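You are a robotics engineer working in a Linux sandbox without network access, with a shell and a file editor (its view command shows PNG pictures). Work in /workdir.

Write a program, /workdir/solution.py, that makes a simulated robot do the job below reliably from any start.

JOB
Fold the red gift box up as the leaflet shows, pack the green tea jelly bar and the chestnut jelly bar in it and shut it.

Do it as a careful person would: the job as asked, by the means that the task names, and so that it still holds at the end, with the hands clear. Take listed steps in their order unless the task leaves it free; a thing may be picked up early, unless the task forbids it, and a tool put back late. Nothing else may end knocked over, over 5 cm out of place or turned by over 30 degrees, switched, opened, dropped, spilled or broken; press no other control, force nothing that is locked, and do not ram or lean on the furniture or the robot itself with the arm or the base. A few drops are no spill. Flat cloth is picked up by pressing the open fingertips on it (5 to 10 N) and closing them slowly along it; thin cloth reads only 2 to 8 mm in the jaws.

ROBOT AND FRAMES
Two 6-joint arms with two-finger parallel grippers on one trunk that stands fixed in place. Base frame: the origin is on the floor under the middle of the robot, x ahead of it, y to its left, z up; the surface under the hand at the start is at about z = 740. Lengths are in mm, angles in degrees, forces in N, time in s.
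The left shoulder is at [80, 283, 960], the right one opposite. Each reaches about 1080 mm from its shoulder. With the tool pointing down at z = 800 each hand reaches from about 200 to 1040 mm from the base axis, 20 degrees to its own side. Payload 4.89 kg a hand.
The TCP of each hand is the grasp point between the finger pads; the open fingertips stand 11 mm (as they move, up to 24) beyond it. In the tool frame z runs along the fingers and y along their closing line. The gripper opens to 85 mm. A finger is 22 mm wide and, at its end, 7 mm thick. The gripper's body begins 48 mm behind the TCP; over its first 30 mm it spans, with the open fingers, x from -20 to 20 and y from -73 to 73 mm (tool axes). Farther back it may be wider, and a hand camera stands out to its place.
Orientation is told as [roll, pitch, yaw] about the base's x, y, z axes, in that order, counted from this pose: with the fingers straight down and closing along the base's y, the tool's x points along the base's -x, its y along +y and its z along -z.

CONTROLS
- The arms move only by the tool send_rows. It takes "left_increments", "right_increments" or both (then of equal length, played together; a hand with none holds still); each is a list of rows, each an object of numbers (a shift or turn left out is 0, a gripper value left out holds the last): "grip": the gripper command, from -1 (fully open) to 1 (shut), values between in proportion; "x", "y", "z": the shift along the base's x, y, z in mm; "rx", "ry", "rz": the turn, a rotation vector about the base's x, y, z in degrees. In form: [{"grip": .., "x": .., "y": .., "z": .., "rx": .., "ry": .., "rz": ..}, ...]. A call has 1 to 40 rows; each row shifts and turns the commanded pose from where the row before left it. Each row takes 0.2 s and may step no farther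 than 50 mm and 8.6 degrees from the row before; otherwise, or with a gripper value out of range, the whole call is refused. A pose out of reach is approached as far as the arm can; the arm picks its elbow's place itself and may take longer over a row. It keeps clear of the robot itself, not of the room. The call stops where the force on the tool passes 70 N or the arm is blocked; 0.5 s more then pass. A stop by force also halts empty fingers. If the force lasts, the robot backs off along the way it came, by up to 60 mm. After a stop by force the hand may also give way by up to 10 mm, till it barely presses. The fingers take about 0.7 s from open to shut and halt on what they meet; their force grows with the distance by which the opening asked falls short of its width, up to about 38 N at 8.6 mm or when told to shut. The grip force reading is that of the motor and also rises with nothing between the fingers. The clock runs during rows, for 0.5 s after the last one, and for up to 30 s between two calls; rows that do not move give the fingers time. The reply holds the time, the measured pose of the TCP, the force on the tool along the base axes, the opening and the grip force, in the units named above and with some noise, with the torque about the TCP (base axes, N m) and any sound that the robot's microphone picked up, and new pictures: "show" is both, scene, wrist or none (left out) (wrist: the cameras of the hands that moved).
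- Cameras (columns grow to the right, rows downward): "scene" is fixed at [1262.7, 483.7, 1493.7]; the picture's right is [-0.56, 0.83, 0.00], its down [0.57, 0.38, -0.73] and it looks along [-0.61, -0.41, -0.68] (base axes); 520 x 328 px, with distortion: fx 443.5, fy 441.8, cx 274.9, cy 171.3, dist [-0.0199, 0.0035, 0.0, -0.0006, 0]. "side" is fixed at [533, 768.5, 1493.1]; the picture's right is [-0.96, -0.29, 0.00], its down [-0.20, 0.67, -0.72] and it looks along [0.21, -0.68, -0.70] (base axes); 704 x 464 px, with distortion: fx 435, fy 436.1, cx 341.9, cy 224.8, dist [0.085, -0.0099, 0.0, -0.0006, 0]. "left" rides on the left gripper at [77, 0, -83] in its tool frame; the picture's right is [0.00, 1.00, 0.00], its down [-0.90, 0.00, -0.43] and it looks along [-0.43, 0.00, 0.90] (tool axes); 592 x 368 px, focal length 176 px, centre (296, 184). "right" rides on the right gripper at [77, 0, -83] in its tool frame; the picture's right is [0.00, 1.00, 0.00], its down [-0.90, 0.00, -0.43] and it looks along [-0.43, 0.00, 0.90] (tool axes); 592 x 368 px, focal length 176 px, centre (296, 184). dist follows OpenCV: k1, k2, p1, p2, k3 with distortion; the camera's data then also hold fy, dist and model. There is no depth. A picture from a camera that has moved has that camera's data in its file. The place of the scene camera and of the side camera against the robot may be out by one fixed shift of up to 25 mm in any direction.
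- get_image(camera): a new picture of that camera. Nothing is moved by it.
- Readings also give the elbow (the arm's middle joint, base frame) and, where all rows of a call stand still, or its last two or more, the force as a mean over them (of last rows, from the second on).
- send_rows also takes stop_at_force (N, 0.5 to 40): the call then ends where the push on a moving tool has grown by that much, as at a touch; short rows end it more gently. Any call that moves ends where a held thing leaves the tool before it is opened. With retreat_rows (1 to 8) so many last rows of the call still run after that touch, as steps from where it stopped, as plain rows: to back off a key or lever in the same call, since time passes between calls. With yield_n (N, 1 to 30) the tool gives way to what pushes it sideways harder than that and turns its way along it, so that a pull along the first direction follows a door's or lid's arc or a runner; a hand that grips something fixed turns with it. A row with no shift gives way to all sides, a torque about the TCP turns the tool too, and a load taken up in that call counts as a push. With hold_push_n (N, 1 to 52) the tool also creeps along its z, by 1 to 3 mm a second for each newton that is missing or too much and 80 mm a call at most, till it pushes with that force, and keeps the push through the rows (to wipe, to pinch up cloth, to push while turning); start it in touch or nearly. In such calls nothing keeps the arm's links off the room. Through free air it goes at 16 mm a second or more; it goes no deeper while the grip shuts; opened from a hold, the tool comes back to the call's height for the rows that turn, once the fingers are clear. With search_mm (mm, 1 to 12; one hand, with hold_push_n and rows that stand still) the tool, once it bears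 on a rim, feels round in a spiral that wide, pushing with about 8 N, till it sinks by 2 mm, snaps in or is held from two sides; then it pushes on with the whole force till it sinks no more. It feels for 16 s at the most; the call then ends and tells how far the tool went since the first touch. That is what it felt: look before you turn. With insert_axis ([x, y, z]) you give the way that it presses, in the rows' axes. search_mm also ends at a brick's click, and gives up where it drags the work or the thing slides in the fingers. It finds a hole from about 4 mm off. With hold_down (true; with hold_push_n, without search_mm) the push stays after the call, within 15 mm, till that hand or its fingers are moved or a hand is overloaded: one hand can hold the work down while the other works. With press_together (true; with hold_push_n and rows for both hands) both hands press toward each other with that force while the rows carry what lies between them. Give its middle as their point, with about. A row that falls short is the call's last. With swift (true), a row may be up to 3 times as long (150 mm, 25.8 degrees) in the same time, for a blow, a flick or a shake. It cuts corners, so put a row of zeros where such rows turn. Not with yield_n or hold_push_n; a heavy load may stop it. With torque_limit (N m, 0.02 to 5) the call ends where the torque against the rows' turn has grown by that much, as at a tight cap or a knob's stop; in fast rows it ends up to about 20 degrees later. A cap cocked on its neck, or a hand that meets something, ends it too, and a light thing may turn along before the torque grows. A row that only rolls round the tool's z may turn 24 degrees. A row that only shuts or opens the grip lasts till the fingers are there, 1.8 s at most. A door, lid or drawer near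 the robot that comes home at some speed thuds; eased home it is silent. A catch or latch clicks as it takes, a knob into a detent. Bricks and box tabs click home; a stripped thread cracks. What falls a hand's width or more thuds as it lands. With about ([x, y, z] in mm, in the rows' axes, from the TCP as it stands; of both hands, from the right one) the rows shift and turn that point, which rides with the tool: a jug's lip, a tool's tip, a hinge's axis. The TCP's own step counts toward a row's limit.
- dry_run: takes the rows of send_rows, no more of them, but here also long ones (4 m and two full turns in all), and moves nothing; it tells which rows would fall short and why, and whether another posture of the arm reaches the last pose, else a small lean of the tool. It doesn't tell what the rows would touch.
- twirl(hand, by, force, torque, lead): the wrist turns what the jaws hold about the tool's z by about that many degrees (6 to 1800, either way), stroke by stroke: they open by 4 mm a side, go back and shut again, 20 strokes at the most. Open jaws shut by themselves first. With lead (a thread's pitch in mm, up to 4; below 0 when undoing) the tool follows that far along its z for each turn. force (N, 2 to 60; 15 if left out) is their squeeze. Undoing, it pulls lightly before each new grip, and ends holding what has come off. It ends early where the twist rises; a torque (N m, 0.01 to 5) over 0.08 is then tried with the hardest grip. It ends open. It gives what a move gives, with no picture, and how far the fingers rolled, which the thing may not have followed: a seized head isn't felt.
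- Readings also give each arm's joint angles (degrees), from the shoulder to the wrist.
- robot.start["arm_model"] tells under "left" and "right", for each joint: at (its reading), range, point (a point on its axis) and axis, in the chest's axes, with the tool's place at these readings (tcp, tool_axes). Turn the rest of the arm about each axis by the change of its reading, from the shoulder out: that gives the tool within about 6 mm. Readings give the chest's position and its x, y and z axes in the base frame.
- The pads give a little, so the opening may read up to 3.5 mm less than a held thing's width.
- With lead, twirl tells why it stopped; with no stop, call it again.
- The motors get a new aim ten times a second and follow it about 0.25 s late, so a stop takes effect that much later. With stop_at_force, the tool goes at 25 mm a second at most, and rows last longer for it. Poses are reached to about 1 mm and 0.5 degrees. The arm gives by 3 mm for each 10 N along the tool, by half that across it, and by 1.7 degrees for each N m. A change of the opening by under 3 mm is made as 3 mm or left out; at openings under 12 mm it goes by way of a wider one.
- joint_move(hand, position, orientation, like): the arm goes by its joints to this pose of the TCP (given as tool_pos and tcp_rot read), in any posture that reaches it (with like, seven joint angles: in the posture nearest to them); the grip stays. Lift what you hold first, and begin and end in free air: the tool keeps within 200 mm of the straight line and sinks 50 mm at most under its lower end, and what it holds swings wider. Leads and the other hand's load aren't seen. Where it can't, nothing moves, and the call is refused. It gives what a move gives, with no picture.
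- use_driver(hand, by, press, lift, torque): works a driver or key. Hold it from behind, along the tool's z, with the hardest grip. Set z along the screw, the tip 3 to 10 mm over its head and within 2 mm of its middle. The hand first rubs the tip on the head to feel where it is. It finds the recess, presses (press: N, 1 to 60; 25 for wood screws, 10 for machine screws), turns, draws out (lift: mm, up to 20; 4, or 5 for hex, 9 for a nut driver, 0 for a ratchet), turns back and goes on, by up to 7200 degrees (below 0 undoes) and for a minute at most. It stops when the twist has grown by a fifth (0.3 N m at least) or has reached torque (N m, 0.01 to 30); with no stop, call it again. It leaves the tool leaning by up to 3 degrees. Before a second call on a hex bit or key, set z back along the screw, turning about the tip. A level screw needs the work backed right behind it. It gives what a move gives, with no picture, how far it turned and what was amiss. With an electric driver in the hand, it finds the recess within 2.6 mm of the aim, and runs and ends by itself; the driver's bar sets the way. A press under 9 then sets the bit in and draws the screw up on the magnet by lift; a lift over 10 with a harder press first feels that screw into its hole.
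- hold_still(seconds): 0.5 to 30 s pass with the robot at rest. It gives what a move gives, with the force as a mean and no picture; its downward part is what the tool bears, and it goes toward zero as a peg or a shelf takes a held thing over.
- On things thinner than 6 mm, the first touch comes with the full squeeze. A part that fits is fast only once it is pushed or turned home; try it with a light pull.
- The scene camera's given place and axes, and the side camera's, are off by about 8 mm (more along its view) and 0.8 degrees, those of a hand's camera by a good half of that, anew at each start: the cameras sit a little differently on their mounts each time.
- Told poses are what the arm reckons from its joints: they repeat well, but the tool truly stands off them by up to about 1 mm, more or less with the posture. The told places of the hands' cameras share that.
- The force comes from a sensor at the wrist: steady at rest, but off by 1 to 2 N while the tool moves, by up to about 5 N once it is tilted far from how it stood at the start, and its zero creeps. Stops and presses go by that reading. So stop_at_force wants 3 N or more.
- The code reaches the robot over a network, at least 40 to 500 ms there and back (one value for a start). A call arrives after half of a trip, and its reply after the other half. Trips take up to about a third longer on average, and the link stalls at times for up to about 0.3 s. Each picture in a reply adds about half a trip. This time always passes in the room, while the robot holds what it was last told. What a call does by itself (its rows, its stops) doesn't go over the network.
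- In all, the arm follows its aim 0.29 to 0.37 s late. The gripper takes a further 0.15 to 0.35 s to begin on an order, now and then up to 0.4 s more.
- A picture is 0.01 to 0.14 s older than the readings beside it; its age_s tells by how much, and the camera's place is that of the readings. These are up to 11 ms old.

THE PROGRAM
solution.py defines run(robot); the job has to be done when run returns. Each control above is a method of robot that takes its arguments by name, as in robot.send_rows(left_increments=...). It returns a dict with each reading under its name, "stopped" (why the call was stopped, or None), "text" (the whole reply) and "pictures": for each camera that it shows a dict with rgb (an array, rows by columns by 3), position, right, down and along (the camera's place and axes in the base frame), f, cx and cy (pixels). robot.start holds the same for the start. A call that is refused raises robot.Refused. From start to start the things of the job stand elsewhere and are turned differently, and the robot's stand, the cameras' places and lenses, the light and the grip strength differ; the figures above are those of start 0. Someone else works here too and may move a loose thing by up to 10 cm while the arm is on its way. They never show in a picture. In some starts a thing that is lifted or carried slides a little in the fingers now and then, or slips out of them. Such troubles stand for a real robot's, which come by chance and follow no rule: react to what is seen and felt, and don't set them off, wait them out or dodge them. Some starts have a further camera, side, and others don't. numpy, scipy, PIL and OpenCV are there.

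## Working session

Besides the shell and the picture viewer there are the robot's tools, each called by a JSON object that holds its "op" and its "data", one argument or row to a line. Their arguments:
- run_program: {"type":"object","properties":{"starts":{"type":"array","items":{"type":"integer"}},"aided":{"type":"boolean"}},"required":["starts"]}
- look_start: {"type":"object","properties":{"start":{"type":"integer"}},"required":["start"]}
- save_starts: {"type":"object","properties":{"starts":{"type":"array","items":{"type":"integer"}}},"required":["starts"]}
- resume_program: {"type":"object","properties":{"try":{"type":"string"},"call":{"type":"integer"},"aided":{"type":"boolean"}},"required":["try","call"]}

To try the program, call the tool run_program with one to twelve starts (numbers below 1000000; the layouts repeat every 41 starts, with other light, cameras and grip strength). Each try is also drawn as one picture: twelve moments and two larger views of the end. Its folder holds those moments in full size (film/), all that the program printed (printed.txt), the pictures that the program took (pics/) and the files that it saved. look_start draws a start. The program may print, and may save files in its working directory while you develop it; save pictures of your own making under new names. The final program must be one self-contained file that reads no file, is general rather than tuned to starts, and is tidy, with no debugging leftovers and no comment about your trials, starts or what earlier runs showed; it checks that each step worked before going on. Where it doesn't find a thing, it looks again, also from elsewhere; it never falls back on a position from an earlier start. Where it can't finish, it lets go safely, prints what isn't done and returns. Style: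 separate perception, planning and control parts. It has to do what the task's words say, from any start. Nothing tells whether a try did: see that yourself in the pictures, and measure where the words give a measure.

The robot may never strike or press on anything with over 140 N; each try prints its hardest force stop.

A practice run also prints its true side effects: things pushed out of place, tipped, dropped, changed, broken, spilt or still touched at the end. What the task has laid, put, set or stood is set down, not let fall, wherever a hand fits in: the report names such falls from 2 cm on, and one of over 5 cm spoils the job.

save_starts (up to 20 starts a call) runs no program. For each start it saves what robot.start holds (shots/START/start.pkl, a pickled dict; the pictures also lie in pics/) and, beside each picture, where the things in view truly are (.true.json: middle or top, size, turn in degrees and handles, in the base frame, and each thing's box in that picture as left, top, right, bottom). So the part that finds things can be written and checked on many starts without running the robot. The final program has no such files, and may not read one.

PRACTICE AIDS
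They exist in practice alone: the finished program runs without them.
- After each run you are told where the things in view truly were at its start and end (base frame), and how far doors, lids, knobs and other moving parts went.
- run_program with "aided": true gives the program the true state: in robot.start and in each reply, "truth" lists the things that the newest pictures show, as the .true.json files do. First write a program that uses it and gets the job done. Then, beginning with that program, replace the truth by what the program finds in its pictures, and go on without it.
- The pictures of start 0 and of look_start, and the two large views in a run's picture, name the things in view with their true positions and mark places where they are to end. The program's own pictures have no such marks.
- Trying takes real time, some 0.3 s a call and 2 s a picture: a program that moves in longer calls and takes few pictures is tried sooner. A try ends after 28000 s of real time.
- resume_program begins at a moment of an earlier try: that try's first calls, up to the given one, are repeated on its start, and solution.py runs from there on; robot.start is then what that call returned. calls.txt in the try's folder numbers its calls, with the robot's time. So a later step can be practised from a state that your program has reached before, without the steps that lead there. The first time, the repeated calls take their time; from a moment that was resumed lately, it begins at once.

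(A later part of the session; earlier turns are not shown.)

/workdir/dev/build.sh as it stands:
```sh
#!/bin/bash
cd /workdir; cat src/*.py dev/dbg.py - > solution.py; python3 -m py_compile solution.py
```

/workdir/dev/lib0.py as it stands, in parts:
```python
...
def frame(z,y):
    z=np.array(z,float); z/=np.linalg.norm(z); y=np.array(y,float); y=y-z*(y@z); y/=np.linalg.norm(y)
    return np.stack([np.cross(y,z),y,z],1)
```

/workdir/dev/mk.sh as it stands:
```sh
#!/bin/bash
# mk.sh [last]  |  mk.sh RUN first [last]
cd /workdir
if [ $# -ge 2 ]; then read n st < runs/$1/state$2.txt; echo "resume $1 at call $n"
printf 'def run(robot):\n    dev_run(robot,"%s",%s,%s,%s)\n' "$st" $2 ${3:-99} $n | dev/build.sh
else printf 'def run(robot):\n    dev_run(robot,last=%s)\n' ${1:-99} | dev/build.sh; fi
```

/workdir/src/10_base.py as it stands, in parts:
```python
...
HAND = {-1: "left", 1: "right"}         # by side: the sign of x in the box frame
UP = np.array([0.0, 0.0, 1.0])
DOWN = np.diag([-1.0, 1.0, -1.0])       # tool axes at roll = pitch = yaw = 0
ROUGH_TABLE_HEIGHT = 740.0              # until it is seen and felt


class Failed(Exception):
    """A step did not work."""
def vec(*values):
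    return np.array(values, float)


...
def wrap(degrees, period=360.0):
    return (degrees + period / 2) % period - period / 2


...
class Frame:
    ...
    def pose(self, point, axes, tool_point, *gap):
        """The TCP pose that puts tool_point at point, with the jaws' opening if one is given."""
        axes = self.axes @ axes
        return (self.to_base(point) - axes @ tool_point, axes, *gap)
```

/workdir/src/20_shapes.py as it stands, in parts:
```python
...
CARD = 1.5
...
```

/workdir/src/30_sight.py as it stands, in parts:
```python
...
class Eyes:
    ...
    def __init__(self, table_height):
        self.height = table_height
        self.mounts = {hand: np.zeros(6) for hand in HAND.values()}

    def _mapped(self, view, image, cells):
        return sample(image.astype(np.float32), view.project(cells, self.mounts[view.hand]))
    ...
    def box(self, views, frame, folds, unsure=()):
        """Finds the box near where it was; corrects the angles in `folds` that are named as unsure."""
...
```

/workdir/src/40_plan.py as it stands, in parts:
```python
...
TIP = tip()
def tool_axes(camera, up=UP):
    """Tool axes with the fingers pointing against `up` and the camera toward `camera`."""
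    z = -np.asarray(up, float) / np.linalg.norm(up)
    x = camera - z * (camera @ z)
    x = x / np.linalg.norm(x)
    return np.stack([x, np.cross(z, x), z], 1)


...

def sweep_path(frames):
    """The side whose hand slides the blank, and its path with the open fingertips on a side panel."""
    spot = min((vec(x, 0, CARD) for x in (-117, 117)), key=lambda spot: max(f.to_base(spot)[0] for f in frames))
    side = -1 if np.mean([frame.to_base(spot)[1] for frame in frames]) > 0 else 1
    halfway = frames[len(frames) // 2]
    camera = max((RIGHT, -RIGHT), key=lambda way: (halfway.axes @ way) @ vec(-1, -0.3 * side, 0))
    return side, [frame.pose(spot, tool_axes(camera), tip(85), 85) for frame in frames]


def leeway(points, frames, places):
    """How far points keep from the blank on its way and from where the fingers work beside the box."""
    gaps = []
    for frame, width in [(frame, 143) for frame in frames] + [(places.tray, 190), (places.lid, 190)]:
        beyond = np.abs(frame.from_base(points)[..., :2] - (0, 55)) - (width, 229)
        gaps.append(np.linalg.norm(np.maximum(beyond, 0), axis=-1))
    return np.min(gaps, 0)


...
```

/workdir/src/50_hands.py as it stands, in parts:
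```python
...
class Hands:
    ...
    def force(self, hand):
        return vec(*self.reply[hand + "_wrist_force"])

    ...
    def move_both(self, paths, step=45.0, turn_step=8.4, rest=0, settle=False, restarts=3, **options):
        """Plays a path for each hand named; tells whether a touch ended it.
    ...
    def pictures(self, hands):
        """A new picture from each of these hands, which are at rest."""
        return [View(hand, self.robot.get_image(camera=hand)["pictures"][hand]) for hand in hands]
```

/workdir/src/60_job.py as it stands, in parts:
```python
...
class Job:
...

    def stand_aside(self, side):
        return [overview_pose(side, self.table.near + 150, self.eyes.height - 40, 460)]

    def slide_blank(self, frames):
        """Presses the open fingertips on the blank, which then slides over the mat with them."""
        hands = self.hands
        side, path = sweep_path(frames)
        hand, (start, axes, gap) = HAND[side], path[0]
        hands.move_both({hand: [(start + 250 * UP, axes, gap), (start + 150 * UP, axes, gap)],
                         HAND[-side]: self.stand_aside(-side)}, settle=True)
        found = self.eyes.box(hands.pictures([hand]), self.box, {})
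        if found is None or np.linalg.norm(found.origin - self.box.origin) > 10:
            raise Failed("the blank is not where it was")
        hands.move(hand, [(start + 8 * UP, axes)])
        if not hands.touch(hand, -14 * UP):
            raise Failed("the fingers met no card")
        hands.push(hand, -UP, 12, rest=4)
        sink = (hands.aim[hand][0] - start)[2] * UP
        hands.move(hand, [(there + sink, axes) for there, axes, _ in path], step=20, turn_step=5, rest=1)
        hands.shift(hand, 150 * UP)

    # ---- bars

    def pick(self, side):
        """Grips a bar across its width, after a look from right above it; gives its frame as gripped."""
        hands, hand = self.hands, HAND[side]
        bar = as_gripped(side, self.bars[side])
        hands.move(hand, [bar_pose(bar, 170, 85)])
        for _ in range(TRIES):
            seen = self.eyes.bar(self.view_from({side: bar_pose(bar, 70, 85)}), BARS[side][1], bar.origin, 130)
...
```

```bash
cd /workdir; python3 - <<'E'
import re
p='src/40_plan.py'; s=open(p).read()
a=s.index('def sweep_path(frames):'); b=s.index('def leeway(')
s=s[:a]+'''def sweep_paths(frames):
    """The paths of both hands' fingertips on the blank, for one stroke; half way they lie abreast."""
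    if abs(wrap(frames[-1].yaw - frames[0].yaw)) > 100:
        frames = frames[:len(frames) // 2 + 1]
    to_box, paths = frames[len(frames) // 2].axes.T, {}
    for side, hand in HAND.items():
        way = to_box @ vec(0, -side, 0)
        axes = tool_axes(to_box @ vec(-0.3, -side, 0), UP + 0.2 * way)
        paths[hand] = [frame.pose(104 * way + CARD * UP, axes, TIP, 0) for frame in frames]
    return paths


def raised(path, height):
    return [(position + height * UP, *rest) for position, *rest in path]


'''+s[b:]
open(p,'w').write(s)
p='src/60_job.py'; s=open(p).read()
a=s.index('    def stand_aside(self, side):'); b=s.index('    # ---- bars')
s=s[:a]+'''    def slide_blank(self, frames):
        """Presses both hands' fingertips on the blank, which then slides over the mat with them."""
        hands, paths = self.hands, sweep_paths(frames)
        hands.move_both({hand: raised(path[:1], 200) for hand, path in paths.items()}, settle=True)
        found = self.eyes.box(hands.pictures(paths), self.box, {})
        if found is None or np.linalg.norm(found.origin - self.box.origin) > 10:
            raise Failed("the blank is not where it was")
        hands.move_both({hand: raised(path[:1], 12) for hand, path in paths.items()})
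        heights = dict.fromkeys(paths, -1.0)
        for _ in range(2):
            hands.move_both({hand: raised(path[:1], heights[hand]) for hand, path in paths.items()}, step=4, rest=2)
            for hand in paths:
                heights[hand] += GIVE * (hands.force(hand)[2] - 13)
        if min(hands.force(hand)[2] for hand in paths) < 6:
            raise Failed("the fingers met no card")
        hands.move_both({hand: raised(path, heights[hand]) for hand, path in paths.items()}, step=20, rest=2)
        hands.move_both({hand: raised(path[-1:], 120) for hand, path in paths.items()})

'''+s[b:]
open(p,'w').write(s)
p='src/10_base.py'; s=open(p).read()
s=s.replace('''# until it is seen and felt
''','''# until it is seen and felt
GIVE = 0.3                              # mm for each N along the tool
''')
open(p,'w').write(s)
p='src/30_sight.py'; s=open(p).read()
s=s.replace('''        self.mounts = {hand: np.zeros(6) for hand in HAND.values()}
''','''        self.mounts = {hand: np.zeros(6) for hand in HAND.values()}
        self.agreement = 0.0            # of the last outline fitted
''',1)
open(p,'w').write(s)
E
dev/mk.sh 038_start31 1 6
```

```text
resume 038_start31 at call 14
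```

{"op": "resume_program", "data": {
  "try": "038_start31",
  "call": 14,
  "aided": true
}}

```text
start 31: the program ran to its end; ended at 536 s after 268 calls; force stops 0; side effects: none; picture: runs/039_start31/film.png
truly, at the start (base frame, mm): red gift box middle [682.0, 48.0, 741.0], turned 47.0 degrees; green tea jelly bar middle [771.0, 240.0, 751.0], turned 146.0 degrees; red gift box inside top [681.0, 49.0, 742.0], turned 47.0 degrees; chestnut jelly bar middle [747.0, -274.0, 751.0], turned 178.0 degrees; red gift box right lid wing middle [623.0, 250.0, 741.0], turned to 0.0 degrees (shut 90.0, open 0.0); red gift box lid flap middle [491.0, 226.0, 741.0], turned to -0.0 degrees (shut 90.0, open 0.0); red gift box lid middle [552.0, 169.0, 741.0], turned to 0.0 degrees (shut 90.0, open 0.0); red gift box right back ear middle [696.0, 195.0, 741.0], turned to 0.0 degrees (shut 90.0, open 0.0); red gift box back wall middle [616.0, 110.0, 741.0], turned to -0.0 degrees (shut 90.0, open 0.0); red gift box right side middle [762.0, 134.0, 741.0], turned to -0.0 degrees (shut 90.0, open 0.0); red gift box left lid wing middle [476.0, 93.0, 741.0], turned to 0.0 degrees (shut 90.0, open 0.0); red gift box left front ear middle [669.0, -100.0, 741.0], turned to -0.0 degrees (shut 90.0, open 0.0); red gift box left side middle [602.0, -37.0, 741.0], turned to -0.0 degrees (shut 90.0, open 0.0); red gift box left back ear middle [536.0, 24.0, 741.0], turned to 0.0 degrees (shut 90.0, open 0.0); red gift box right front ear middle [828.0, 71.0, 741.0], turned to -0.0 degrees (shut 90.0, open 0.0); red gift box front wall middle [748.0, -14.0, 741.0], turned to -0.0 degrees (shut 90.0, open 0.0)
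truly, at the end (base frame, mm): red gift box middle [653.0, -11.0, 748.0], turned -95.0 degrees; green tea jelly bar middle [787.0, 393.0, 751.0], turned -90.0 degrees; red gift box inside top [654.0, -11.0, 749.0], turned -95.0 degrees; chestnut jelly bar middle [773.0, -311.0, 751.0], turned 90.0 degrees; red gift box right side middle [641.0, -105.0, 774.0], turned to 81.6 degrees (shut 90.0, open 0.0); red gift box right back ear middle [706.0, -83.0, 784.0], turned to 88.0 degrees (shut 90.0, open 0.0); red gift box left side middle [659.0, 84.0, 774.0], turned to 81.6 degrees (shut 90.0, open 0.0); red gift box right front ear middle [581.0, -70.0, 771.0], turned to 88.9 degrees (shut 90.0, open 0.0); red gift box left front ear middle [594.0, 61.0, 771.0], turned to 90.0 degrees (shut 90.0, open 0.0); red gift box left back ear middle [718.0, 51.0, 784.0], turned to 88.0 degrees (shut 90.0, open 0.0); red gift box right lid wing middle [822.0, -134.0, 769.0], turned to 0.3 degrees (shut 90.0, open 0.0); red gift box inner wall middle [541.0, 0.0, 780.0], turned to 71.3 degrees (shut 90.0, open 0.0); red gift box back wall middle [742.0, -19.0, 758.0], turned to 0.4 degrees (shut 90.0, open 0.0); red gift box left lid wing middle [842.0, 79.0, 769.0], turned to 0.7 degrees (shut 90.0, open 0.0); red gift box wall top middle [536.0, 0.0, 754.0], turned to 21.3 degrees (shut 90.0, open 0.0); red gift box front wall middle [563.0, -2.0, 747.0], turned to 19.0 degrees (shut 90.0, open 0.0)
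truly, parts that move: red gift box right lid wing turns from 90 (shut) to 0 (open) degrees: 0 at the start, 0 to 0.3 on the way, 0.3 at the end; red gift box lid flap turns from 90 (shut) to 0 (open) degrees: -0 at the start, -0 to -0 on the way, 0 at the end; red gift box lid turns from 90 (shut) to 0 (open) degrees: 0 at the start, -0.3 to 1 on the way, 0.7 at the end; red gift box right back ear turns from 90 (shut) to 0 (open) degrees: 0 at the start, -34.7 to 89.1 on the way, 88 at the end; red gift box back wall turns from 90 (shut) to 0 (open) degrees: -0 at the start, -0.6 to 0.4 on the way, 0.4 at the end; red gift box right side turns from 90 (shut) to 0 (open) degrees: -0 at the start, -0 to 89.9 on the way, 81.6 at the end; red gift box left lid wing turns from 90 (shut) to 0 (open) degrees: 0 at the start, 0 to 0.7 on the way, 0.7 at the end; red gift box left front ear turns from 90 (shut) to 0 (open) degrees: -0 at the start, -32.6 to 168.5 on the way, 90 at the end
Backing off: the box is not to be seen as it should be
FAILED 6 fold the front wall over and lock its tabs it did not work in several tries call 282
```

```bash
cd /workdir; grep -v '^[0-9]' runs/039_start31/log.txt | cut -c1-200 | grep -v '  bar'; ls runs/039_start31/pics | head -3
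```

```text
== 1 lay the blank square to the robot after call 14 t=0
  look17 [681.4  48.3] 47.1 a=0.96 err[-0.6  0.3] 0.1 
  look30 [681.4  48.3] 47.1 a=0.99 err[-0.6  0.3] 0.1 
  look33 [680.6  46.8] 46.9 a=0.93 err[-1.4 -1.2] -0.1 
  look41 [660.1 -19.7] 1.4 a=1.00 err[0.1 0.3] 0.4 
  look54 [660.1 -20. ] 1.3 a=0.99 err[0.1 0. ] 0.3 
  look57 [658.9 -20.4] 1.2 a=0.88 err[-1.1 -0.4] 0.2 
  look65 [615.9 -18.3] -67.3 a=0.95 err[-1.1 -0.3] 0.7 
  look68 [615.  -18.6] -67.4 a=0.97 err[-2.  -0.6] 0.6 
  look76 [598.5  -4. ] -84.1 a=0.95 err[-0.5 -0. ] -0.1 
  look79 [597.8  -3.9] -84.1 a=0.96 err[-1.2  0.1] -0.1 
  look87 [594.9  -1.6] -87.0 a=0.94 err[-1.1 -0.6] 0.0 
  look90 [594.4  -1.7] -86.9 a=0.97 err[-1.6 -0.7] 0.1 
  look98 [594.2  -0.9] -87.7 a=0.95 err[-0.8  0.1] 0.3 
  look101 [593.6  -1.3] -87.6 a=0.99 err[-1.4 -0.3] 0.4 
== 2 fold the left side up after call 101 t=174.3
  look104 [593.6  -1.3] -87.8 a=0.98 err[-1.4 -0.3] 0.2 
  look109 [593.7  -1.3] -87.8 a=0.94 err[-1.3 -0.3] 0.2 
  look120 [594.2  -1.3] -87.6 a=1.00 err[-0.8 -0.3] 0.4 LS=0/1 LF=-1/0 LB=1/0
  look123 [593.9  -1.8] -87.7 a=0.98 err[-1.1 -0.8] 0.3 
  look128 [594.1  -1.5] -87.7 a=0.94 err[-1.9 -0.5] 0.3 
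  look138 [594.6  -1.6] -87.5 a=0.97 err[-1.4 -0.6] 0.5 LS=87/84 LF=-34/-33 LB=-35/-35
== 3 fold the right side up after call 138 t=237.8
  look141 [594.8  -1.2] -87.4 a=0.98 err[-1.2 -0.2] 0.6 
  look146 [594.6  -1.5] -87.4 a=0.93 err[-1.4 -0.5] 0.6 
  look156 [595.4  -1.5] -87.6 a=0.97 err[-1.6 -0.5] 0.4 RS=1/1 RF=-1/0 RB=1/1
  look159 [595.3  -1. ] -87.5 a=0.98 err[-1.7 -0. ] 0.5 
  look164 [595.4  -1.3] -87.5 a=0.92 err[-1.6 -0.3] 0.5 
  look174 [595.9  -1.5] -87.6 a=0.96 err[-1.1 -1.5] 0.4 RS=88/84 RF=-34/-32 RB=-36/-34
== 4 fold the left ears in after call 174 t=300.1
  look177 [596.   -1.3] -87.7 a=0.96 err[-1.  -1.3] 0.3 
  look182 [596.   -1.5] -87.7 a=0.91 err[-1.  -1.5] 0.3 
  look191 [599.1  -1.6] -90.4 a=0.94 err[-1.9 -0.6] 0.6 LB=92/89 LF=92/91 LS=85/82
== 5 fold the right ears in after call 191 t=349.6
  look194 [599.1  -1.5] -90.2 a=0.92 err[-1.9 -0.5] 0.8 
  look199 [599.4  -2. ] -90.2 a=0.90 err[-1.6 -1. ] 0.8 
  look207 [600.8  -1.3] -90.5 a=0.97 err[-1.2 -0.3] 0.5 RB=91/89 RF=91/90 RS=86/82
== 6 fold the front wall over and lock its tabs after call 207 t=398.2
  look210 [600.7  -1.6] -90.3 a=0.94 err[-1.3 -0.6] 0.7 
  look217 [594.   -0.6] -90.2 a=0.90 err[-2.  -0.6] 0.8 
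  look242 [593.9  -0.9] -90.3 a=0.95 err[-1.1 -0.9] 0.7 FW=53/51 WT=20/38 IW=91/72 LS=81/82 RS=87/82
  look245 [593.3  -1. ] -90.0 a=0.93 err[-1.7 -1. ] 1.0 
  look250 [593.6  -1.2] -90.0 a=0.88 err[-1.4 -1.2] 1.0 
  look269 none FW=90/19 WT=87/21 IW=92/71 LS=89/82 RS=89/82
  look272 [650.2 -11.5] -95.1 a=0.62 err[-2.8 -0.5] -0.1 FW=2/19 WT=72/21 IW=92/71 LS=73/82 RS=79/82
  look275 none 
  look279 none FW=90/19 WT=87/21 IW=92/71 LS=89/82 RS=89/82
  look282 [650.3 -11.4] -95.2 a=0.66 err[-2.7 -0.4] -0.2 FW=2/19 WT=72/21 IW=92/71 LS=74/82 RS=79/82
FAILED it did not work in several tries
021_left.json
021_left.png
022_right.json
```

View /workdir/runs/039_start31/film.png

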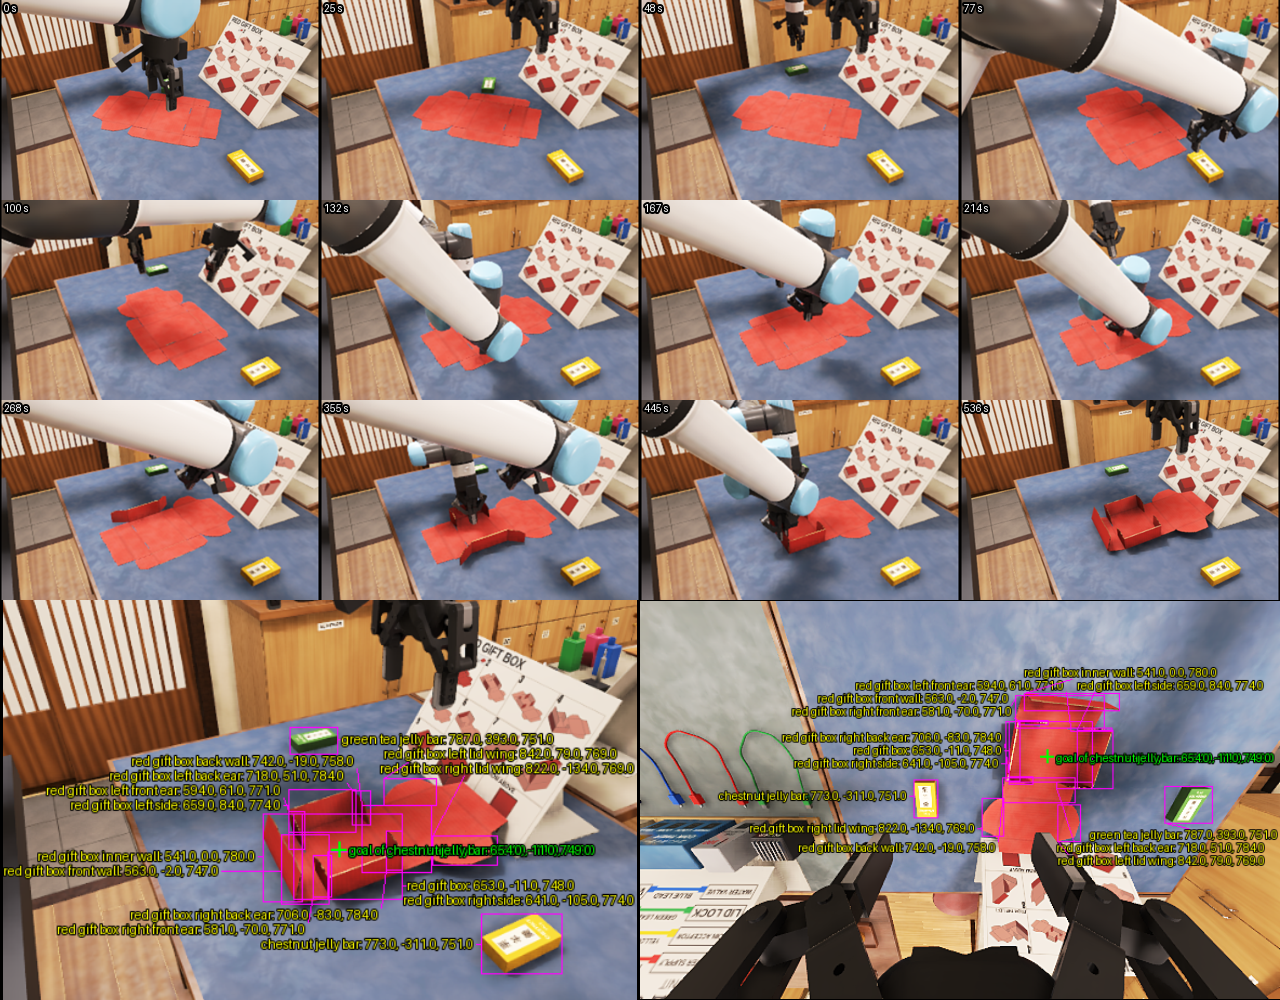

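```bash
cd /workdir; awk '$1>=31 && $1<=39 || $1>=55 && $1<=63 || $1>=102 && $1<=138' runs/039_start31/log.txt | cut -c1-170
```

```text
31 t=55.3 l[15] [618.7, 137.6, 965.2] F[1.3, -0.5, -0.1] g0.0/31.0 r[15] [744.3, -40.4, 964.3] F[0.3, -0.3, 0.3] g0.0/31.2 
32 get_image {'camera': 'left'}
33 get_image {'camera': 'right'}
34 t=57.6 l[5] [618.4, 136.6, 777.1] F[1.2, -0.1, -0.4] g0.0/31.0 r[5] [744.1, -40.6, 777.4] F[0.2, -0.5, 0.4] g0.0/31.0 
35 t=59.5 l[6] [618.5, 136.7, 766.9] F[0.3, -0.3, 4.7] g0.0/28.8 r[6] [743.9, -40.8, 767.3] F[-1.6, -1.1, 6.8] g0.0/29.4 
36 t=60.9 l[3] [618.5, 136.6, 766.7] F[-0.9, -0.3, 10.6] g0.0/29.0 r[3] [743.9, -40.8, 767.2] F[-2.1, -1.5, 10.8] g0.0/28.8 
37 t=66.2 l[23] [684.4, 81.5, 766.7] F[-3.5, 4.3, 13.5] g0.0/29.2 r[23] [560.5, -99.3, 767.0] F[3.2, -3.0, 10.2] g0.0/29.3 
38 t=67.5 l[3] [683.6, 80.1, 885.4] F[0.5, -0.3, -1.0] g0.0/31.4 r[3] [558.8, -98.8, 885.7] F[0.1, 0.4, 0.1] g0.0/31.8 
39 t=71.2 l[15] [625.4, 219.8, 1129.8] F[-0.5, -0.2, 0.0] g85.1/0.1 r[15] [625.9, -220.6, 1130.8] F[0.2, -0.1, -0.1] g85.1/0.1 
55 t=100.3 l[17] [579.5, 53.1, 965.8] F[0.6, -0.7, 0.7] g0.0/28.4 r[17] [741.5, -92.8, 964.9] F[-0.4, -0.5, 0.9] g0.0/31.2 
56 get_image {'camera': 'left'}
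57 get_image {'camera': 'right'}
58 t=102.9 l[5] [580.7, 53.9, 775.8] F[0.6, -0.6, 0.3] g0.0/28.6 r[5] [740.4, -93.8, 777.3] F[-0.1, -0.1, 0.4] g0.0/31.5 
59 t=104.8 l[6] [580.6, 54.0, 766.9] F[-1.3, -0.1, 9.5] g0.0/29.1 r[6] [740.0, -93.6, 767.1] F[-1.8, -1.1, 6.0] g0.0/29.5 
60 t=106.1 l[3] [580.6, 54.0, 766.9] F[-1.0, -0.1, 9.5] g0.0/28.6 r[3] [740.0, -93.5, 767.0] F[-3.3, -1.4, 10.1] g0.0/28.6 
61 t=112.9 l[30] [665.6, 78.6, 766.5] F[-4.6, 3.1, 11.1] g0.0/29.5 r[30] [516.5, -79.5, 767.1] F[4.0, -6.2, 12.2] g0.0/28.7 
62 t=114.2 l[3] [665.4, 78.4, 884.2] F[0.0, 0.1, -1.2] g0.0/28.0 r[3] [513.8, -78.8, 885.2] F[0.1, -0.7, -0.2] g0.0/31.2 
63 t=118.1 l[16] [626.6, 219.4, 1129.2] F[-0.9, -0.4, 0.0] g85.1/0.1 r[16] [625.6, -220.3, 1129.9] F[0.4, -0.5, 0.1] g85.1/0.0 
102 t=176.8 (l F[2.0, -0.9, -1.1]) r[6] [594.4, -34.3, 837.9] F[-0.8, 0.2, 0.6] g0.0/30.2 
103 t=178.1 l[3] [648.7, 122.6, 975.5] F[2.6, -0.8, -1.0] g0.0/29.5 (r F[-0.3, 0.1, 0.1]) 
104 get_image {'camera': 'left'}
105 t=179.7 (l F[2.3, -1.2, -1.0]) r[3] [594.7, -34.7, 775.9] F[0.1, 0.3, 0.6] g0.0/29.9 
106 t=181.4 (l F[2.1, -1.4, -1.0]) r[8] [594.6, -34.7, 768.2] F[-0.2, 0.4, 1.2] g0.0/29.0 stopped in row 6 (right hand): the force on the tool changed by as much as was a
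107 t=183.2 (l F[1.9, -1.5, -1.3]) r[5] [594.7, -34.5, 767.8] F[-5.8, -1.3, 23.4] g0.0/29.3 
108 t=184.5 l[3] [648.2, 122.6, 975.9] F[2.4, -0.9, -1.0] g0.0/29.3 (r F[-5.8, -1.4, 23.1]) 
109 get_image {'camera': 'left'}
110 t=187.3 l[9] [587.2, 157.7, 771.0] F[-0.7, 0.1, 0.1] g0.0/29.7 (r F[-5.7, -0.8, 23.2]) 
111 t=189.2 l[6] [587.8, 157.3, 763.9] F[-0.3, 0.3, 0.2] g0.0/28.9 (r F[-5.3, -1.1, 23.2]) stopped in row 6 (left hand): the force on the tool changed by as much as was a
112 t=190.1 l[1] [588.0, 157.4, 763.7] F[-1.7, -1.2, 3.5] g0.0/29.4 (r F[-5.3, -0.7, 23.4]) 
113 t=191.6 l[4] [588.1, 152.3, 763.5] F[-1.1, 6.6, 4.8] g0.0/28.8 (r F[-5.1, -1.1, 23.0]) 
114 t=192.7 l[2] [588.3, 151.9, 763.6] F[-2.7, 13.0, 6.4] g0.0/28.9 (r F[-4.7, -1.8, 23.0]) 
115 t=195.7 l[11] [587.7, 160.7, 769.2] F[-0.3, 0.2, -0.2] g0.0/29.5 (r F[-4.8, -1.1, 23.2]) 
116 t=202.3 l[25] [588.3, 130.7, 874.0] F[0.0, -0.3, -0.7] g0.0/29.3 (r F[-4.1, -1.4, 23.2]) 
117 t=203.6 (l F[0.0, -0.5, -0.5]) r[3] [594.6, -35.0, 881.9] F[0.3, -0.3, -0.3] g0.0/29.9 
118 t=206.4 l[6] [648.4, 122.6, 975.7] F[2.3, -0.9, -1.3] g0.0/29.1 r[6] [648.7, -121.0, 972.3] F[0.1, 0.8, -0.1] g0.0/29.9 
119 get_image {'camera': 'left'}
120 get_image {'camera': 'right'}
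121 t=208.9 (l F[2.2, -0.9, -1.1]) r[6] [595.7, -34.2, 837.4] F[-0.4, 0.2, 1.2] g0.0/29.7 
122 t=210.2 l[3] [649.3, 123.8, 975.6] F[2.3, -1.0, -1.4] g0.0/29.2 (r F[-0.7, 0.0, 1.1]) 
123 get_image {'camera': 'left'}
124 t=211.8 (l F[1.6, -1.1, -1.3]) r[3] [595.3, -34.8, 775.4] F[-0.3, 0.1, 0.3] g0.0/30.5 
125 t=213.7 (l F[2.1, -0.8, -1.4]) r[8] [595.5, -35.0, 768.3] F[0.5, 0.5, 0.8] g0.0/28.9 stopped in row 6 (right hand): the force on the tool changed by as much as was as
126 t=215.4 (l F[2.3, -1.4, -1.2]) r[5] [595.4, -35.3, 767.9] F[-6.3, -1.1, 25.5] g0.0/28.5 
127 t=216.8 l[3] [648.4, 122.5, 976.5] F[2.3, -1.2, -1.4] g0.0/29.7 (r F[-6.2, -1.0, 25.4]) 
128 get_image {'camera': 'left'}
129 t=219.7 l[9] [587.1, 157.1, 770.7] F[0.1, 0.0, -0.3] g0.0/30.0 (r F[-5.7, -0.9, 23.1]) 
130 t=221.6 l[6] [587.2, 157.4, 763.6] F[0.0, -0.2, -0.2] g0.0/29.7 (r F[-5.2, -0.9, 23.1]) stopped in row 6 (left hand): the force on the tool changed by as much as was 
131 t=222.5 l[1] [588.3, 157.6, 763.5] F[-1.9, 0.4, 3.0] g0.0/29.2 (r F[-4.9, -1.3, 23.2]) 
132 t=224.0 l[4] [588.9, 152.3, 763.7] F[-1.5, 7.6, 4.9] g0.0/28.7 (r F[-5.1, -1.3, 23.2]) 
133 t=226.9 l[11] [588.1, 160.8, 769.5] F[0.2, -0.5, -0.4] g0.0/29.2 (r F[-5.2, -1.5, 22.8]) 
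134 t=233.6 l[25] [589.8, 131.2, 873.4] F[0.0, -0.2, -0.5] g0.0/29.4 (r F[-4.0, -2.2, 25.5]) 
135 t=235.0 (l F[0.3, -0.5, 0.0]) r[3] [595.2, -35.1, 882.1] F[0.2, -0.2, -0.3] g0.0/29.9 
136 t=237.8 l[6] [649.6, 122.6, 975.5] F[2.3, -1.0, -1.4] g0.0/29.7 r[6] [648.8, -121.4, 972.1] F[-0.1, 0.7, -0.1] g0.0/30.7 
137 get_image {'camera': 'left'}
138 get_image {'camera': 'right'}
```

```bash
cd /workdir; cat dev/70_tray_aided_v2.py | sed -n 1,135p
```

```text
TIP = vec(0, 0, tip_length(0))          # middle of the shut fingertips, tool frame


def tool_axes(camera, up=UP):
    """Tool axes with the fingers against `up` and the camera toward `camera`."""
    z = -np.asarray(up, float) / np.linalg.norm(up)
    x = camera - z * (camera @ z)
    x = x / np.linalg.norm(x)
    return np.stack([x, np.cross(z, x), z], 1)


def outward(side, lean=0.0):
    """Tool axes, box frame: fingers down, camera and lean toward one side of the box."""
    return tool_axes(vec(side, 0, 0), vec(side * sin(lean), 0, cos(lean)))


class Folder:
    def __init__(self, hands, box):
        self.hands, self.box = hands, box

    def hold(self, side, x, y, lean, newtons=24):
        """lean: which way the hand leans, as the level part of a unit vector."""
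        hand, axes = HAND[side], tool_axes(vec(side, 0, 0), vec(*lean, 1))
        self.hands.move(hand, [self.box.pose((x, y, z), axes, TIP) + (0,) for z in (110, 14)])
        if not self.hands.touch(hand, vec(0, 0, -18), 4):
            raise Failed("no touch")
        self.hands.press(hand, newtons)

    def let_go(self, side, x=230, y=0):
        hand = HAND[side]
        here, axes = self.hands.aim[hand]
        self.hands.move(hand, [(here + (0, 0, 115), axes),
                               self.box.pose((side * x, y, 130), outward(side), TIP) + (0,)], settle=True)

    def flick(self, hand, axes, lead, edge, out, depth, top=40):
        hands, box = self.hands, self.box
        at = lambda p: box.pose(p, axes, lead)
        where = lambda: box.from_base(hands.point(hand, lead))
        arc = lambda a: depth * ((cos(a) - 1) * out + sin(a) * UP)
        hands.move(hand, [at(edge + 5 * out + z * UP) + (0,) for z in (100, 7)], settle=True)
        hands.move(hand, [at(edge + 5 * out - 4 * UP)], step=2.0, stop_at_force=3)
        table = where()[2]
        met = edge + table * UP
        hands.move(hand, [at(met + 5 * out - 2 * UP)])
        for _ in range(4):
            hands.move(hand, [at(met - 3 * out - 2 * UP)], step=3, rest=1)
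            force = hands.force(hand) @ box.axes @ out
            print('flick', table.round(1), where() - edge, force.round(1))
            if force > 7:
                break
            met = met - 2.5 * out
        met = met + out * ((where() - met) @ out + 0.6)
        hands.move(hand, [at(met - 3 * out + arc(a)) for a in (0, 3, 9, *np.linspace(16, top, int(top / 8) - 1))])
        print('   top', hands.force(hand), where() - met - arc(top))
        show(hands, 'top')
        hands.move(hand, [at(met + 8 * out + arc(top)[2] * UP), at(met + 8 * out + 6 * UP)], settle=True)
        return met

    def raise_panel(self, side, edge, out, depth, peak, camera=None, top=40):
        hand = HAND[side]
        camera = out if camera is None else camera
        axes, lead = tool_axes(camera), TIP - vec(11, 0, 0) * (camera @ out)
        met = self.flick(hand, axes, lead, edge, out, depth, top)
        arc = lambda a, r: (r * cos(a) - depth) * out + r * sin(a) * UP
        path = [met + 4 * out + UP, met - 1.8 * out + UP]
        path += [met + arc(a, depth - 2.0) - 6 * UP for a in (12, 17, 23, 30, 37, 45)]
        path += [met + arc(60, depth - 8) - 3 * UP, met + arc(75, depth - 11)]
        path += [met + arc(a, depth - 8) + UP for a in np.arange(90, peak, 15)] + [met + arc(peak, depth - 7) + UP] * 2
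        self.hands.move(hand, [self.box.pose(p, axes, lead) for p in path])
        print('peak', self.hands.force(hand))
        show(self.hands, 'peak')
        path = [met + arc(a, depth - 7) + 2 * UP for a in np.arange(peak - 20, 80, -20)] + [met + arc(80, depth - 7) + 20 * UP + 20 * out]
        self.hands.move(hand, [self.box.pose(p, axes, lead) for p in path])
        show(self.hands, 'rest')

    def fold_side(self, side, peak=180):
        self.raise_panel(side, vec(side * 143, 0, 0), vec(side, 0, 0), 52, peak)

    def fold_ear(self, side, end, peak=125, stand=83):
        """end: -1 front, 1 back."""
        up, inward = vec(side * cos(stand), 0, sin(stand)), vec(-side * sin(stand), 0, cos(stand))
        hinge, away = vec(side * 91, end * 62.25, 0.75), vec(0, end, 0)

        def jaws(beyond, inside, height, gap, twist):
            camera = -away * cos(twist) - inward * sin(twist)
            return self.box.pose(hinge + height * up + beyond * away + inside * inward, tool_axes(camera, up), TIP) + (gap,)

        def fork(angle, height=28, gap=5):
            return jaws(42 * cos(angle), 42 * sin(angle), height, gap, angle)

        def tongs(beyond, gap, height=26):
            return jaws(beyond, max(0, gap / 2 - 6), height, gap, 180)
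        hand = HAND[side]
        self.hands.move(hand, [jaws(33, -17, 85, 54, 0), jaws(33, -17, 28, 54, 0), jaws(34, -14, 28, 34, 0), jaws(37, -8, 28, 18, 0),
                               jaws(40, -3, 28, 5, 0), fork(0)] + [fork(a) for a in [*np.arange(0, peak, 8), peak]])
        self.hands.move(hand, [fork(a) for a in np.arange(peak, 70, -8)] + [fork(70, 28, 20), fork(70, 80, 20), tongs(47, 42, 80)])
        show(self.hands, 'forked')
        self.hands.move(hand, [tongs(47, 42), tongs(20, 42), tongs(0, 42), tongs(-12, 34), tongs(-24, 28),
                               tongs(-28, 24), tongs(-28, 16), tongs(-28, 10)], rest=3)
        print('ear', self.hands.force(hand), self.hands.gap(hand))
        show(self.hands, 'peak')
        self.hands.move(hand, [tongs(-28, 18), tongs(-28, 26), tongs(-28, 34), tongs(-20, 42), tongs(0, 42), tongs(18, 42), tongs(18, 42, 85)])

    def front_point(self, wall, inner, r):
        """A point r down the inner wall, for angles of the front wall and the inner wall to the table."""
        ray = lambda a: vec(0, -cos(a), sin(a))
        return vec(0, -64.5, 0.75) + 52 * ray(wall) + 5 * ray(wall + 15) + r * ray(inner)

    def raise_front(self, side=1, gap=46):
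        hands, box, hand = self.hands, self.box, HAND[side]
        front = vec(0, -1, 0)
        axes = tool_axes(front)
        met = self.flick(hand, axes, TIP - (11, 0, 0), vec(0, -172, 0), front, 53, 50)
        # the corner of the finger that stays on the inner wall
        corner = vec(-11, -side * (gap / 2 + 3.5), tip_length(gap))
        at = lambda y, z, axes=axes: box.pose((side * 29, y, z), axes, corner) + (gap,)
        arc = lambda a, r, sink: at(met[1] + 53 - r * cos(a), r * sin(a) - sink)
        hands.move(hand, [at(met[1] - 6, 8), at(met[1] - 6, 3), at(met[1] + 1, 3)] + [arc(a, 51, 6) for a in (12, 17, 23, 30, 37, 45)]
                   + [arc(60, 44, 3), arc(75, 39, 0), arc(88, 38, 0)])
        show(hands, 'up')
        for w in (27, 60, 75, 90):
            hands.move(hand, [at(*self.front_point(v, v + 83, 36)[1:]) for v in np.arange(w, w - 33 if w < 70 else w - 1, -11)[::-1] if v > 10], step=12)
            print(w, hands.force(hand), end=' ')
            show(hands, 'up')
        hands.move(hand, [at(-25, 62), at(-25, 62, tool_axes(vec(side, 0, 0)))])
        show(hands, 'spun')

    def roll_front(self, side=1, x=40):
        hands, box, hand = self.hands, self.box, HAND[side]
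        axes = tool_axes(vec(side, 0, 0))
        at = lambda outer, inner, z: box.pose((side * x, (outer + inner) / 2, z), axes, vec(0, 0, tip_length(inner - outer))) + (inner - outer,)
        for p in ((-73, -28, 52), (-65.5, -27, 45), (-65.5, -35, 35)):
            hands.move(hand, [at(*p)], step=6, rest=1)
```

```bash
cd /workdir; ls -l --time-style=full-iso runs/039_start31/ | awk '{print $7,$9}' | head -8;  ls -l --time-style=full-iso solution.py runs/039_start31/log.txt runs/039_start31/pics/0[23]*left.png| awk '{print $7,$9}'; ls -l --time-style=full-iso runs/037_start*/calls.txt | awk '{print $7,$9}'; tail -qn1 runs/037_start*/calls.txt; awk '$1>=139 && $1<=242' runs/039_start31/log.txt | grep -v get_image | sed -e 's/stopped in row.*/STOP/' | cut -c1-150 | awk '$1<=154 || $1>=164 && $1<=170 || $1>=183 && $1<=188 || $1>=218'
```

```text
 
00:00:00.000000000 calls.txt
13:40:43.900908398 film
00:00:00.000000000 film.png
13:40:04.994698244 log.txt
13:25:07.483031559 look017.pkl
13:25:34.910310864 look030.pkl
13:25:41.359600446 look033.pkl
13:40:04.994698244 runs/039_start31/log.txt
00:00:00.000000000 runs/039_start31/pics/021_left.png
00:00:00.000000000 runs/039_start31/pics/026_left.png
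00:00:00.000000000 runs/039_start31/pics/038_left.png
13:24:13.305658291 solution.py
00:00:00.000000000 runs/037_start1/calls.txt
00:00:00.000000000 runs/037_start13/calls.txt
00:00:00.000000000 runs/037_start16/calls.txt
00:00:00.000000000 runs/037_start20/calls.txt
00:00:00.000000000 runs/037_start23/calls.txt
00:00:00.000000000 runs/037_start24/calls.txt
00:00:00.000000000 runs/037_start25/calls.txt
00:00:00.000000000 runs/037_start31/calls.txt
00:00:00.000000000 runs/037_start34/calls.txt
00:00:00.000000000 runs/037_start35/calls.txt
3 8.4 s send_rows
3 8.5 s send_rows
3 8.9 s send_rows
3 9.4 s send_rows
3 8.1 s send_rows
3 9.7 s send_rows
3 10.0 s send_rows
3 8.6 s send_rows
3 9.2 s send_rows
3 9.3 s send_rows
139 t=240.3 l[6] [593.6, 32.1, 837.7] F[1.8, -0.8, -0.8] g0.0/29.2 (r F[-0.2, 0.4, 0.5]) 
140 t=241.6 (l F[1.6, -0.7, -0.6]) r[3] [650.2, -120.8, 975.4] F[0.4, 0.5, 0.1] g0.0/29.9 
142 t=243.2 l[3] [594.0, 32.0, 776.4] F[1.9, -0.7, -0.5] g0.0/29.7 (r F[0.8, 0.7, 0.1]) 
143 t=245.0 l[8] [593.7, 32.5, 767.7] F[1.3, -0.7, 0.1] g0.0/29.4 (r F[0.8, 0.6, 0.2]) STOP
144 t=246.8 l[5] [593.6, 32.6, 767.1] F[-4.7, 0.9, 24.7] g0.0/28.6 (r F[1.2, 0.6, 0.2]) 
145 t=248.1 (l F[-4.5, 1.0, 24.8]) r[3] [649.0, -120.9, 976.5] F[0.4, 0.4, 0.1] g0.0/30.0 
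147 t=250.9 (l F[-4.7, 0.7, 24.5]) r[9] [601.4, -160.0, 771.0] F[-0.3, -0.3, 0.6] g0.0/30.0 
148 t=252.7 (l F[-4.7, 1.0, 24.5]) r[6] [601.9, -159.9, 764.2] F[-0.2, -0.3, 0.6] g0.0/30.2 STOP
149 t=253.7 (l F[-4.7, 0.9, 25.3]) r[1] [602.0, -160.1, 763.9] F[-0.4, 0.0, 4.6] g0.0/29.9 
150 t=255.2 (l F[-4.0, 0.7, 24.0]) r[4] [602.4, -155.5, 764.1] F[0.5, -11.3, 4.5] g0.0/29.6 
151 t=258.1 (l F[-3.8, 0.3, 24.3]) r[11] [602.0, -164.4, 769.5] F[-0.1, -0.2, 0.0] g0.0/30.3 
152 t=264.7 (l F[-3.1, 0.2, 24.2]) r[25] [601.3, -133.6, 874.2] F[-0.4, -0.5, 0.1] g0.0/30.6 
153 t=266.0 l[3] [593.3, 32.2, 881.9] F[1.6, -0.8, -1.2] g0.0/29.4 (r F[-1.1, -0.2, 0.1]) 
154 t=268.1 l[6] [650.1, 122.7, 972.2] F[2.0, -0.7, -1.5] g0.0/29.4 r[6] [650.4, -121.0, 975.4] F[-0.7, 0.1, -0.1] g0.0/29.9 
165 t=282.2 (l F[-3.9, 1.0, 23.6]) r[9] [601.3, -160.5, 771.4] F[-0.4, 0.2, 0.2] g0.0/30.1 
166 t=284.0 (l F[-3.4, 0.1, 23.5]) r[6] [602.7, -159.7, 764.4] F[-0.7, -0.8, 0.7] g0.0/30.4 STOP
167 t=284.9 (l F[-3.5, 0.6, 23.6]) r[1] [602.3, -159.8, 764.1] F[0.5, 1.4, 5.7] g0.0/30.2 
168 t=286.5 (l F[-3.2, 0.8, 24.0]) r[4] [602.2, -155.4, 764.0] F[-0.7, -9.3, 4.3] g0.0/28.9 
169 t=289.4 (l F[-2.5, 0.3, 23.5]) r[11] [602.7, -164.7, 770.1] F[-0.1, -0.5, -0.1] g0.0/30.1 
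170 t=296.0 (l F[-1.9, -1.0, 23.4]) r[25] [600.8, -133.5, 873.9] F[0.0, -0.9, 0.2] g0.0/30.1 
183 t=319.4 l[40] [660.2, 53.9, 794.7] F[0.2, -0.4, -0.6] g5.5/0.4 (r F[-5.6, -1.4, 23.3]) 
184 t=328.0 l[39] [673.4, 81.7, 850.4] F[0.7, -0.3, -0.3] g41.4/0.0 (r F[-2.0, -0.1, 22.9]) 
185 t=336.7 l[40] [507.3, 60.6, 845.9] F[1.0, -0.2, -0.6] g42.2/0.1 (r F[-2.4, 0.2, 23.7]) 
186 t=342.0 l[31] [558.2, 89.0, 790.7] F[0.4, 0.7, -0.8] g10.7/1.5 (r F[2.9, 0.3, 23.6]) STOP
187 t=344.7 l[10] [513.1, 75.8, 850.6] F[0.1, -0.2, -0.8] g41.4/0.1 (r F[0.0, -2.1, 24.0]) 
188 t=346.1 (l F[0.2, -0.8, -1.1]) r[3] [596.3, -34.9, 882.2] F[-0.8, 0.0, -0.3] g0.0/30.3 
218 t=415.8 (l F[2.8, 1.8, 24.2]) r[12] [424.5, -70.6, 894.8] F[-0.1, 0.5, 0.8] g0.0/31.1 
219 t=417.9 (l F[2.4, 2.0, 24.5]) r[7] [406.8, -1.0, 771.7] F[0.2, -0.1, 0.5] g0.0/31.7 
220 t=419.7 (l F[2.1, 1.9, 24.4]) r[6] [405.8, 0.6, 764.1] F[0.0, -0.6, 0.4] g0.0/31.5 STOP
221 t=420.7 (l F[2.5, 1.6, 23.9]) r[1] [406.2, 0.4, 764.0] F[-2.7, -0.2, 5.0] g0.0/31.7 
222 t=422.2 (l F[2.4, 1.6, 24.2]) r[4] [413.4, -0.3, 763.9] F[-7.0, -0.3, 6.4] g0.0/29.0 
223 t=423.3 (l F[3.8, 1.6, 23.6]) r[2] [413.7, -0.3, 763.9] F[-14.3, -0.3, 6.9] g0.0/28.7 
224 t=426.4 (l F[2.7, 1.9, 24.2]) r[12] [405.9, -0.3, 769.7] F[-0.3, 0.1, -0.1] g0.0/31.8 
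225 t=429.6 (l F[2.6, 1.7, 24.6]) r[12] [464.1, -2.9, 799.5] F[-2.3, 0.3, 0.7] g45.5/0.0 
226 t=433.1 (l F[2.9, 1.9, 24.4]) r[14] [555.5, -2.8, 824.1] F[-2.0, -0.4, 2.1] g45.9/0.1 
227 t=436.2 (l F[2.7, 1.7, 24.3]) r[12] [542.2, -40.0, 824.5] F[0.6, 0.1, 1.1] g45.9/0.2 
228 t=439.4 (l F[3.0, 1.7, 24.3]) r[9] [544.2, -39.6, 801.2] F[0.9, -1.1, 6.4] g30.3/0.9 
229 t=441.5 l[7] [614.1, 49.9, 867.8] F[1.5, -0.3, -1.1] g0.0/28.5 (r F[0.8, 0.1, 2.5]) 
230 t=444.7 (l F[1.3, -0.3, -1.0]) r[8] [532.6, -40.5, 786.2] F[-2.0, -0.7, 3.1] g7.8/2.6 
231 t=446.5 l[5] [534.2, 50.2, 827.5] F[0.9, 0.1, -0.6] g0.0/28.4 (r F[-0.4, -0.5, 0.2]) 
232 t=448.4 l[6] [535.2, 50.0, 820.9] F[0.0, 0.0, 8.6] g0.0/28.4 (r F[-0.9, -0.6, 0.3]) 
233 t=449.7 l[3] [535.9, 50.0, 819.8] F[1.5, -0.8, 13.1] g0.0/28.2 (r F[-0.8, -0.2, 0.2]) 
234 t=451.1 l[3] [536.0, 49.8, 818.8] F[1.9, 0.8, 17.7] g0.0/28.5 (r F[-1.8, 0.1, 0.2]) 
235 t=452.4 l[3] [536.1, 49.8, 818.7] F[0.2, -1.8, 22.3] g0.0/28.1 (r F[-1.3, -0.3, 0.2]) 
236 t=453.7 l[3] [536.1, 49.8, 818.5] F[0.4, 1.2, 26.6] g0.0/28.3 (r F[-1.6, -0.2, 0.3]) 
237 t=454.8 l[2] [534.1, 50.1, 880.3] F[0.9, -0.3, -1.5] g0.0/28.0 (r F[-0.3, 0.1, 0.5]) STOP
238 t=455.7 l[1] [534.1, 50.2, 883.6] F[1.1, -0.3, -1.4] g0.0/28.4 (r F[0.1, 0.2, -0.2]) 
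239 t=458.0 (l F[1.1, -0.5, -1.1]) r[8] [534.6, -40.6, 884.0] F[-0.3, 0.4, 0.4] g29.6/0.1 
240 t=459.9 l[6] [649.0, 121.5, 976.0] F[2.6, -0.5, -1.5] g0.0/28.2 r[6] [649.9, -122.9, 976.2] F[-0.1, 0.5, -0.5] g0.0/31.3 
```

```bash
cd /workdir; sed -n 135,165p dev/70_tray_aided_v2.py; grep -l click runs/0*/printed.txt runs/0*/log.txt 2>/dev/null
```

```text
            hands.move(hand, [at(*p)], step=6, rest=1)
            print(p, hands.force(hand), hands.gap(hand), end=' ')
            show(hands, 'roll')
        other, leaning = HAND[-side], outward(-side, 14)
        hands.move(other, [(hands.aim[other][0] + 95 * UP, hands.aim[other][1]), box.pose((-side * 50, 20, 110), leaning, TIP)], settle=True)
        for p in ((-65.5, -44, 28), (-65.5, -52, 23), (-65.5, -58, 21)):
            hands.move(hand, [at(*p)], step=6, rest=1)
            print(p, hands.force(hand), hands.gap(hand), end=' ')
            show(hands, 'roll')
        hands.move(other, [box.pose((-side * 45, -60, z), leaning, TIP) for z in (100, 66)], settle=True)
        for z in (58, 56, 54, 52, 50, 48):
            hands.move(other, [box.pose((-side * 45, -60, z), leaning, TIP)], rest=2, step=4)
            print(z, hands.force(other), hands.force(hand), hands.gap(hand), end=' ')
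            show(hands, 'press', only='FW WT IW LS')

    def fold_wing(self, side, peak=171):
        self.raise_panel(side, vec(side * 134, 192, 0), vec(side, 0, 0), 46.5, peak)

    def fold_flap(self, side=1, peak=120):
        self.raise_panel(side, vec(side * 20, 283.5, 0), vec(0, 1, 0), 44.8, peak)

    def lid_point(self, x, wall, lid, along, inside=0.0):
        """A point on the lid, for the angles of the back wall and of the lid to the table."""
        ray = lambda a: vec(0, cos(a), sin(a))
        return vec(x, 64.5, 0.75) + 52.1 * ray(wall) + along * ray(lid) + inside * ray(lid + 90)

    def raise_back(self, side=1, start=0):
        hands, box, hand = self.hands, self.box, HAND[side]

        def at(a, gap, off=0):
            up = vec(0, cos(a + start + 50), sin(a + start + 50))
runs/033_start8/printed.txt
runs/033_start8/log.txt
```

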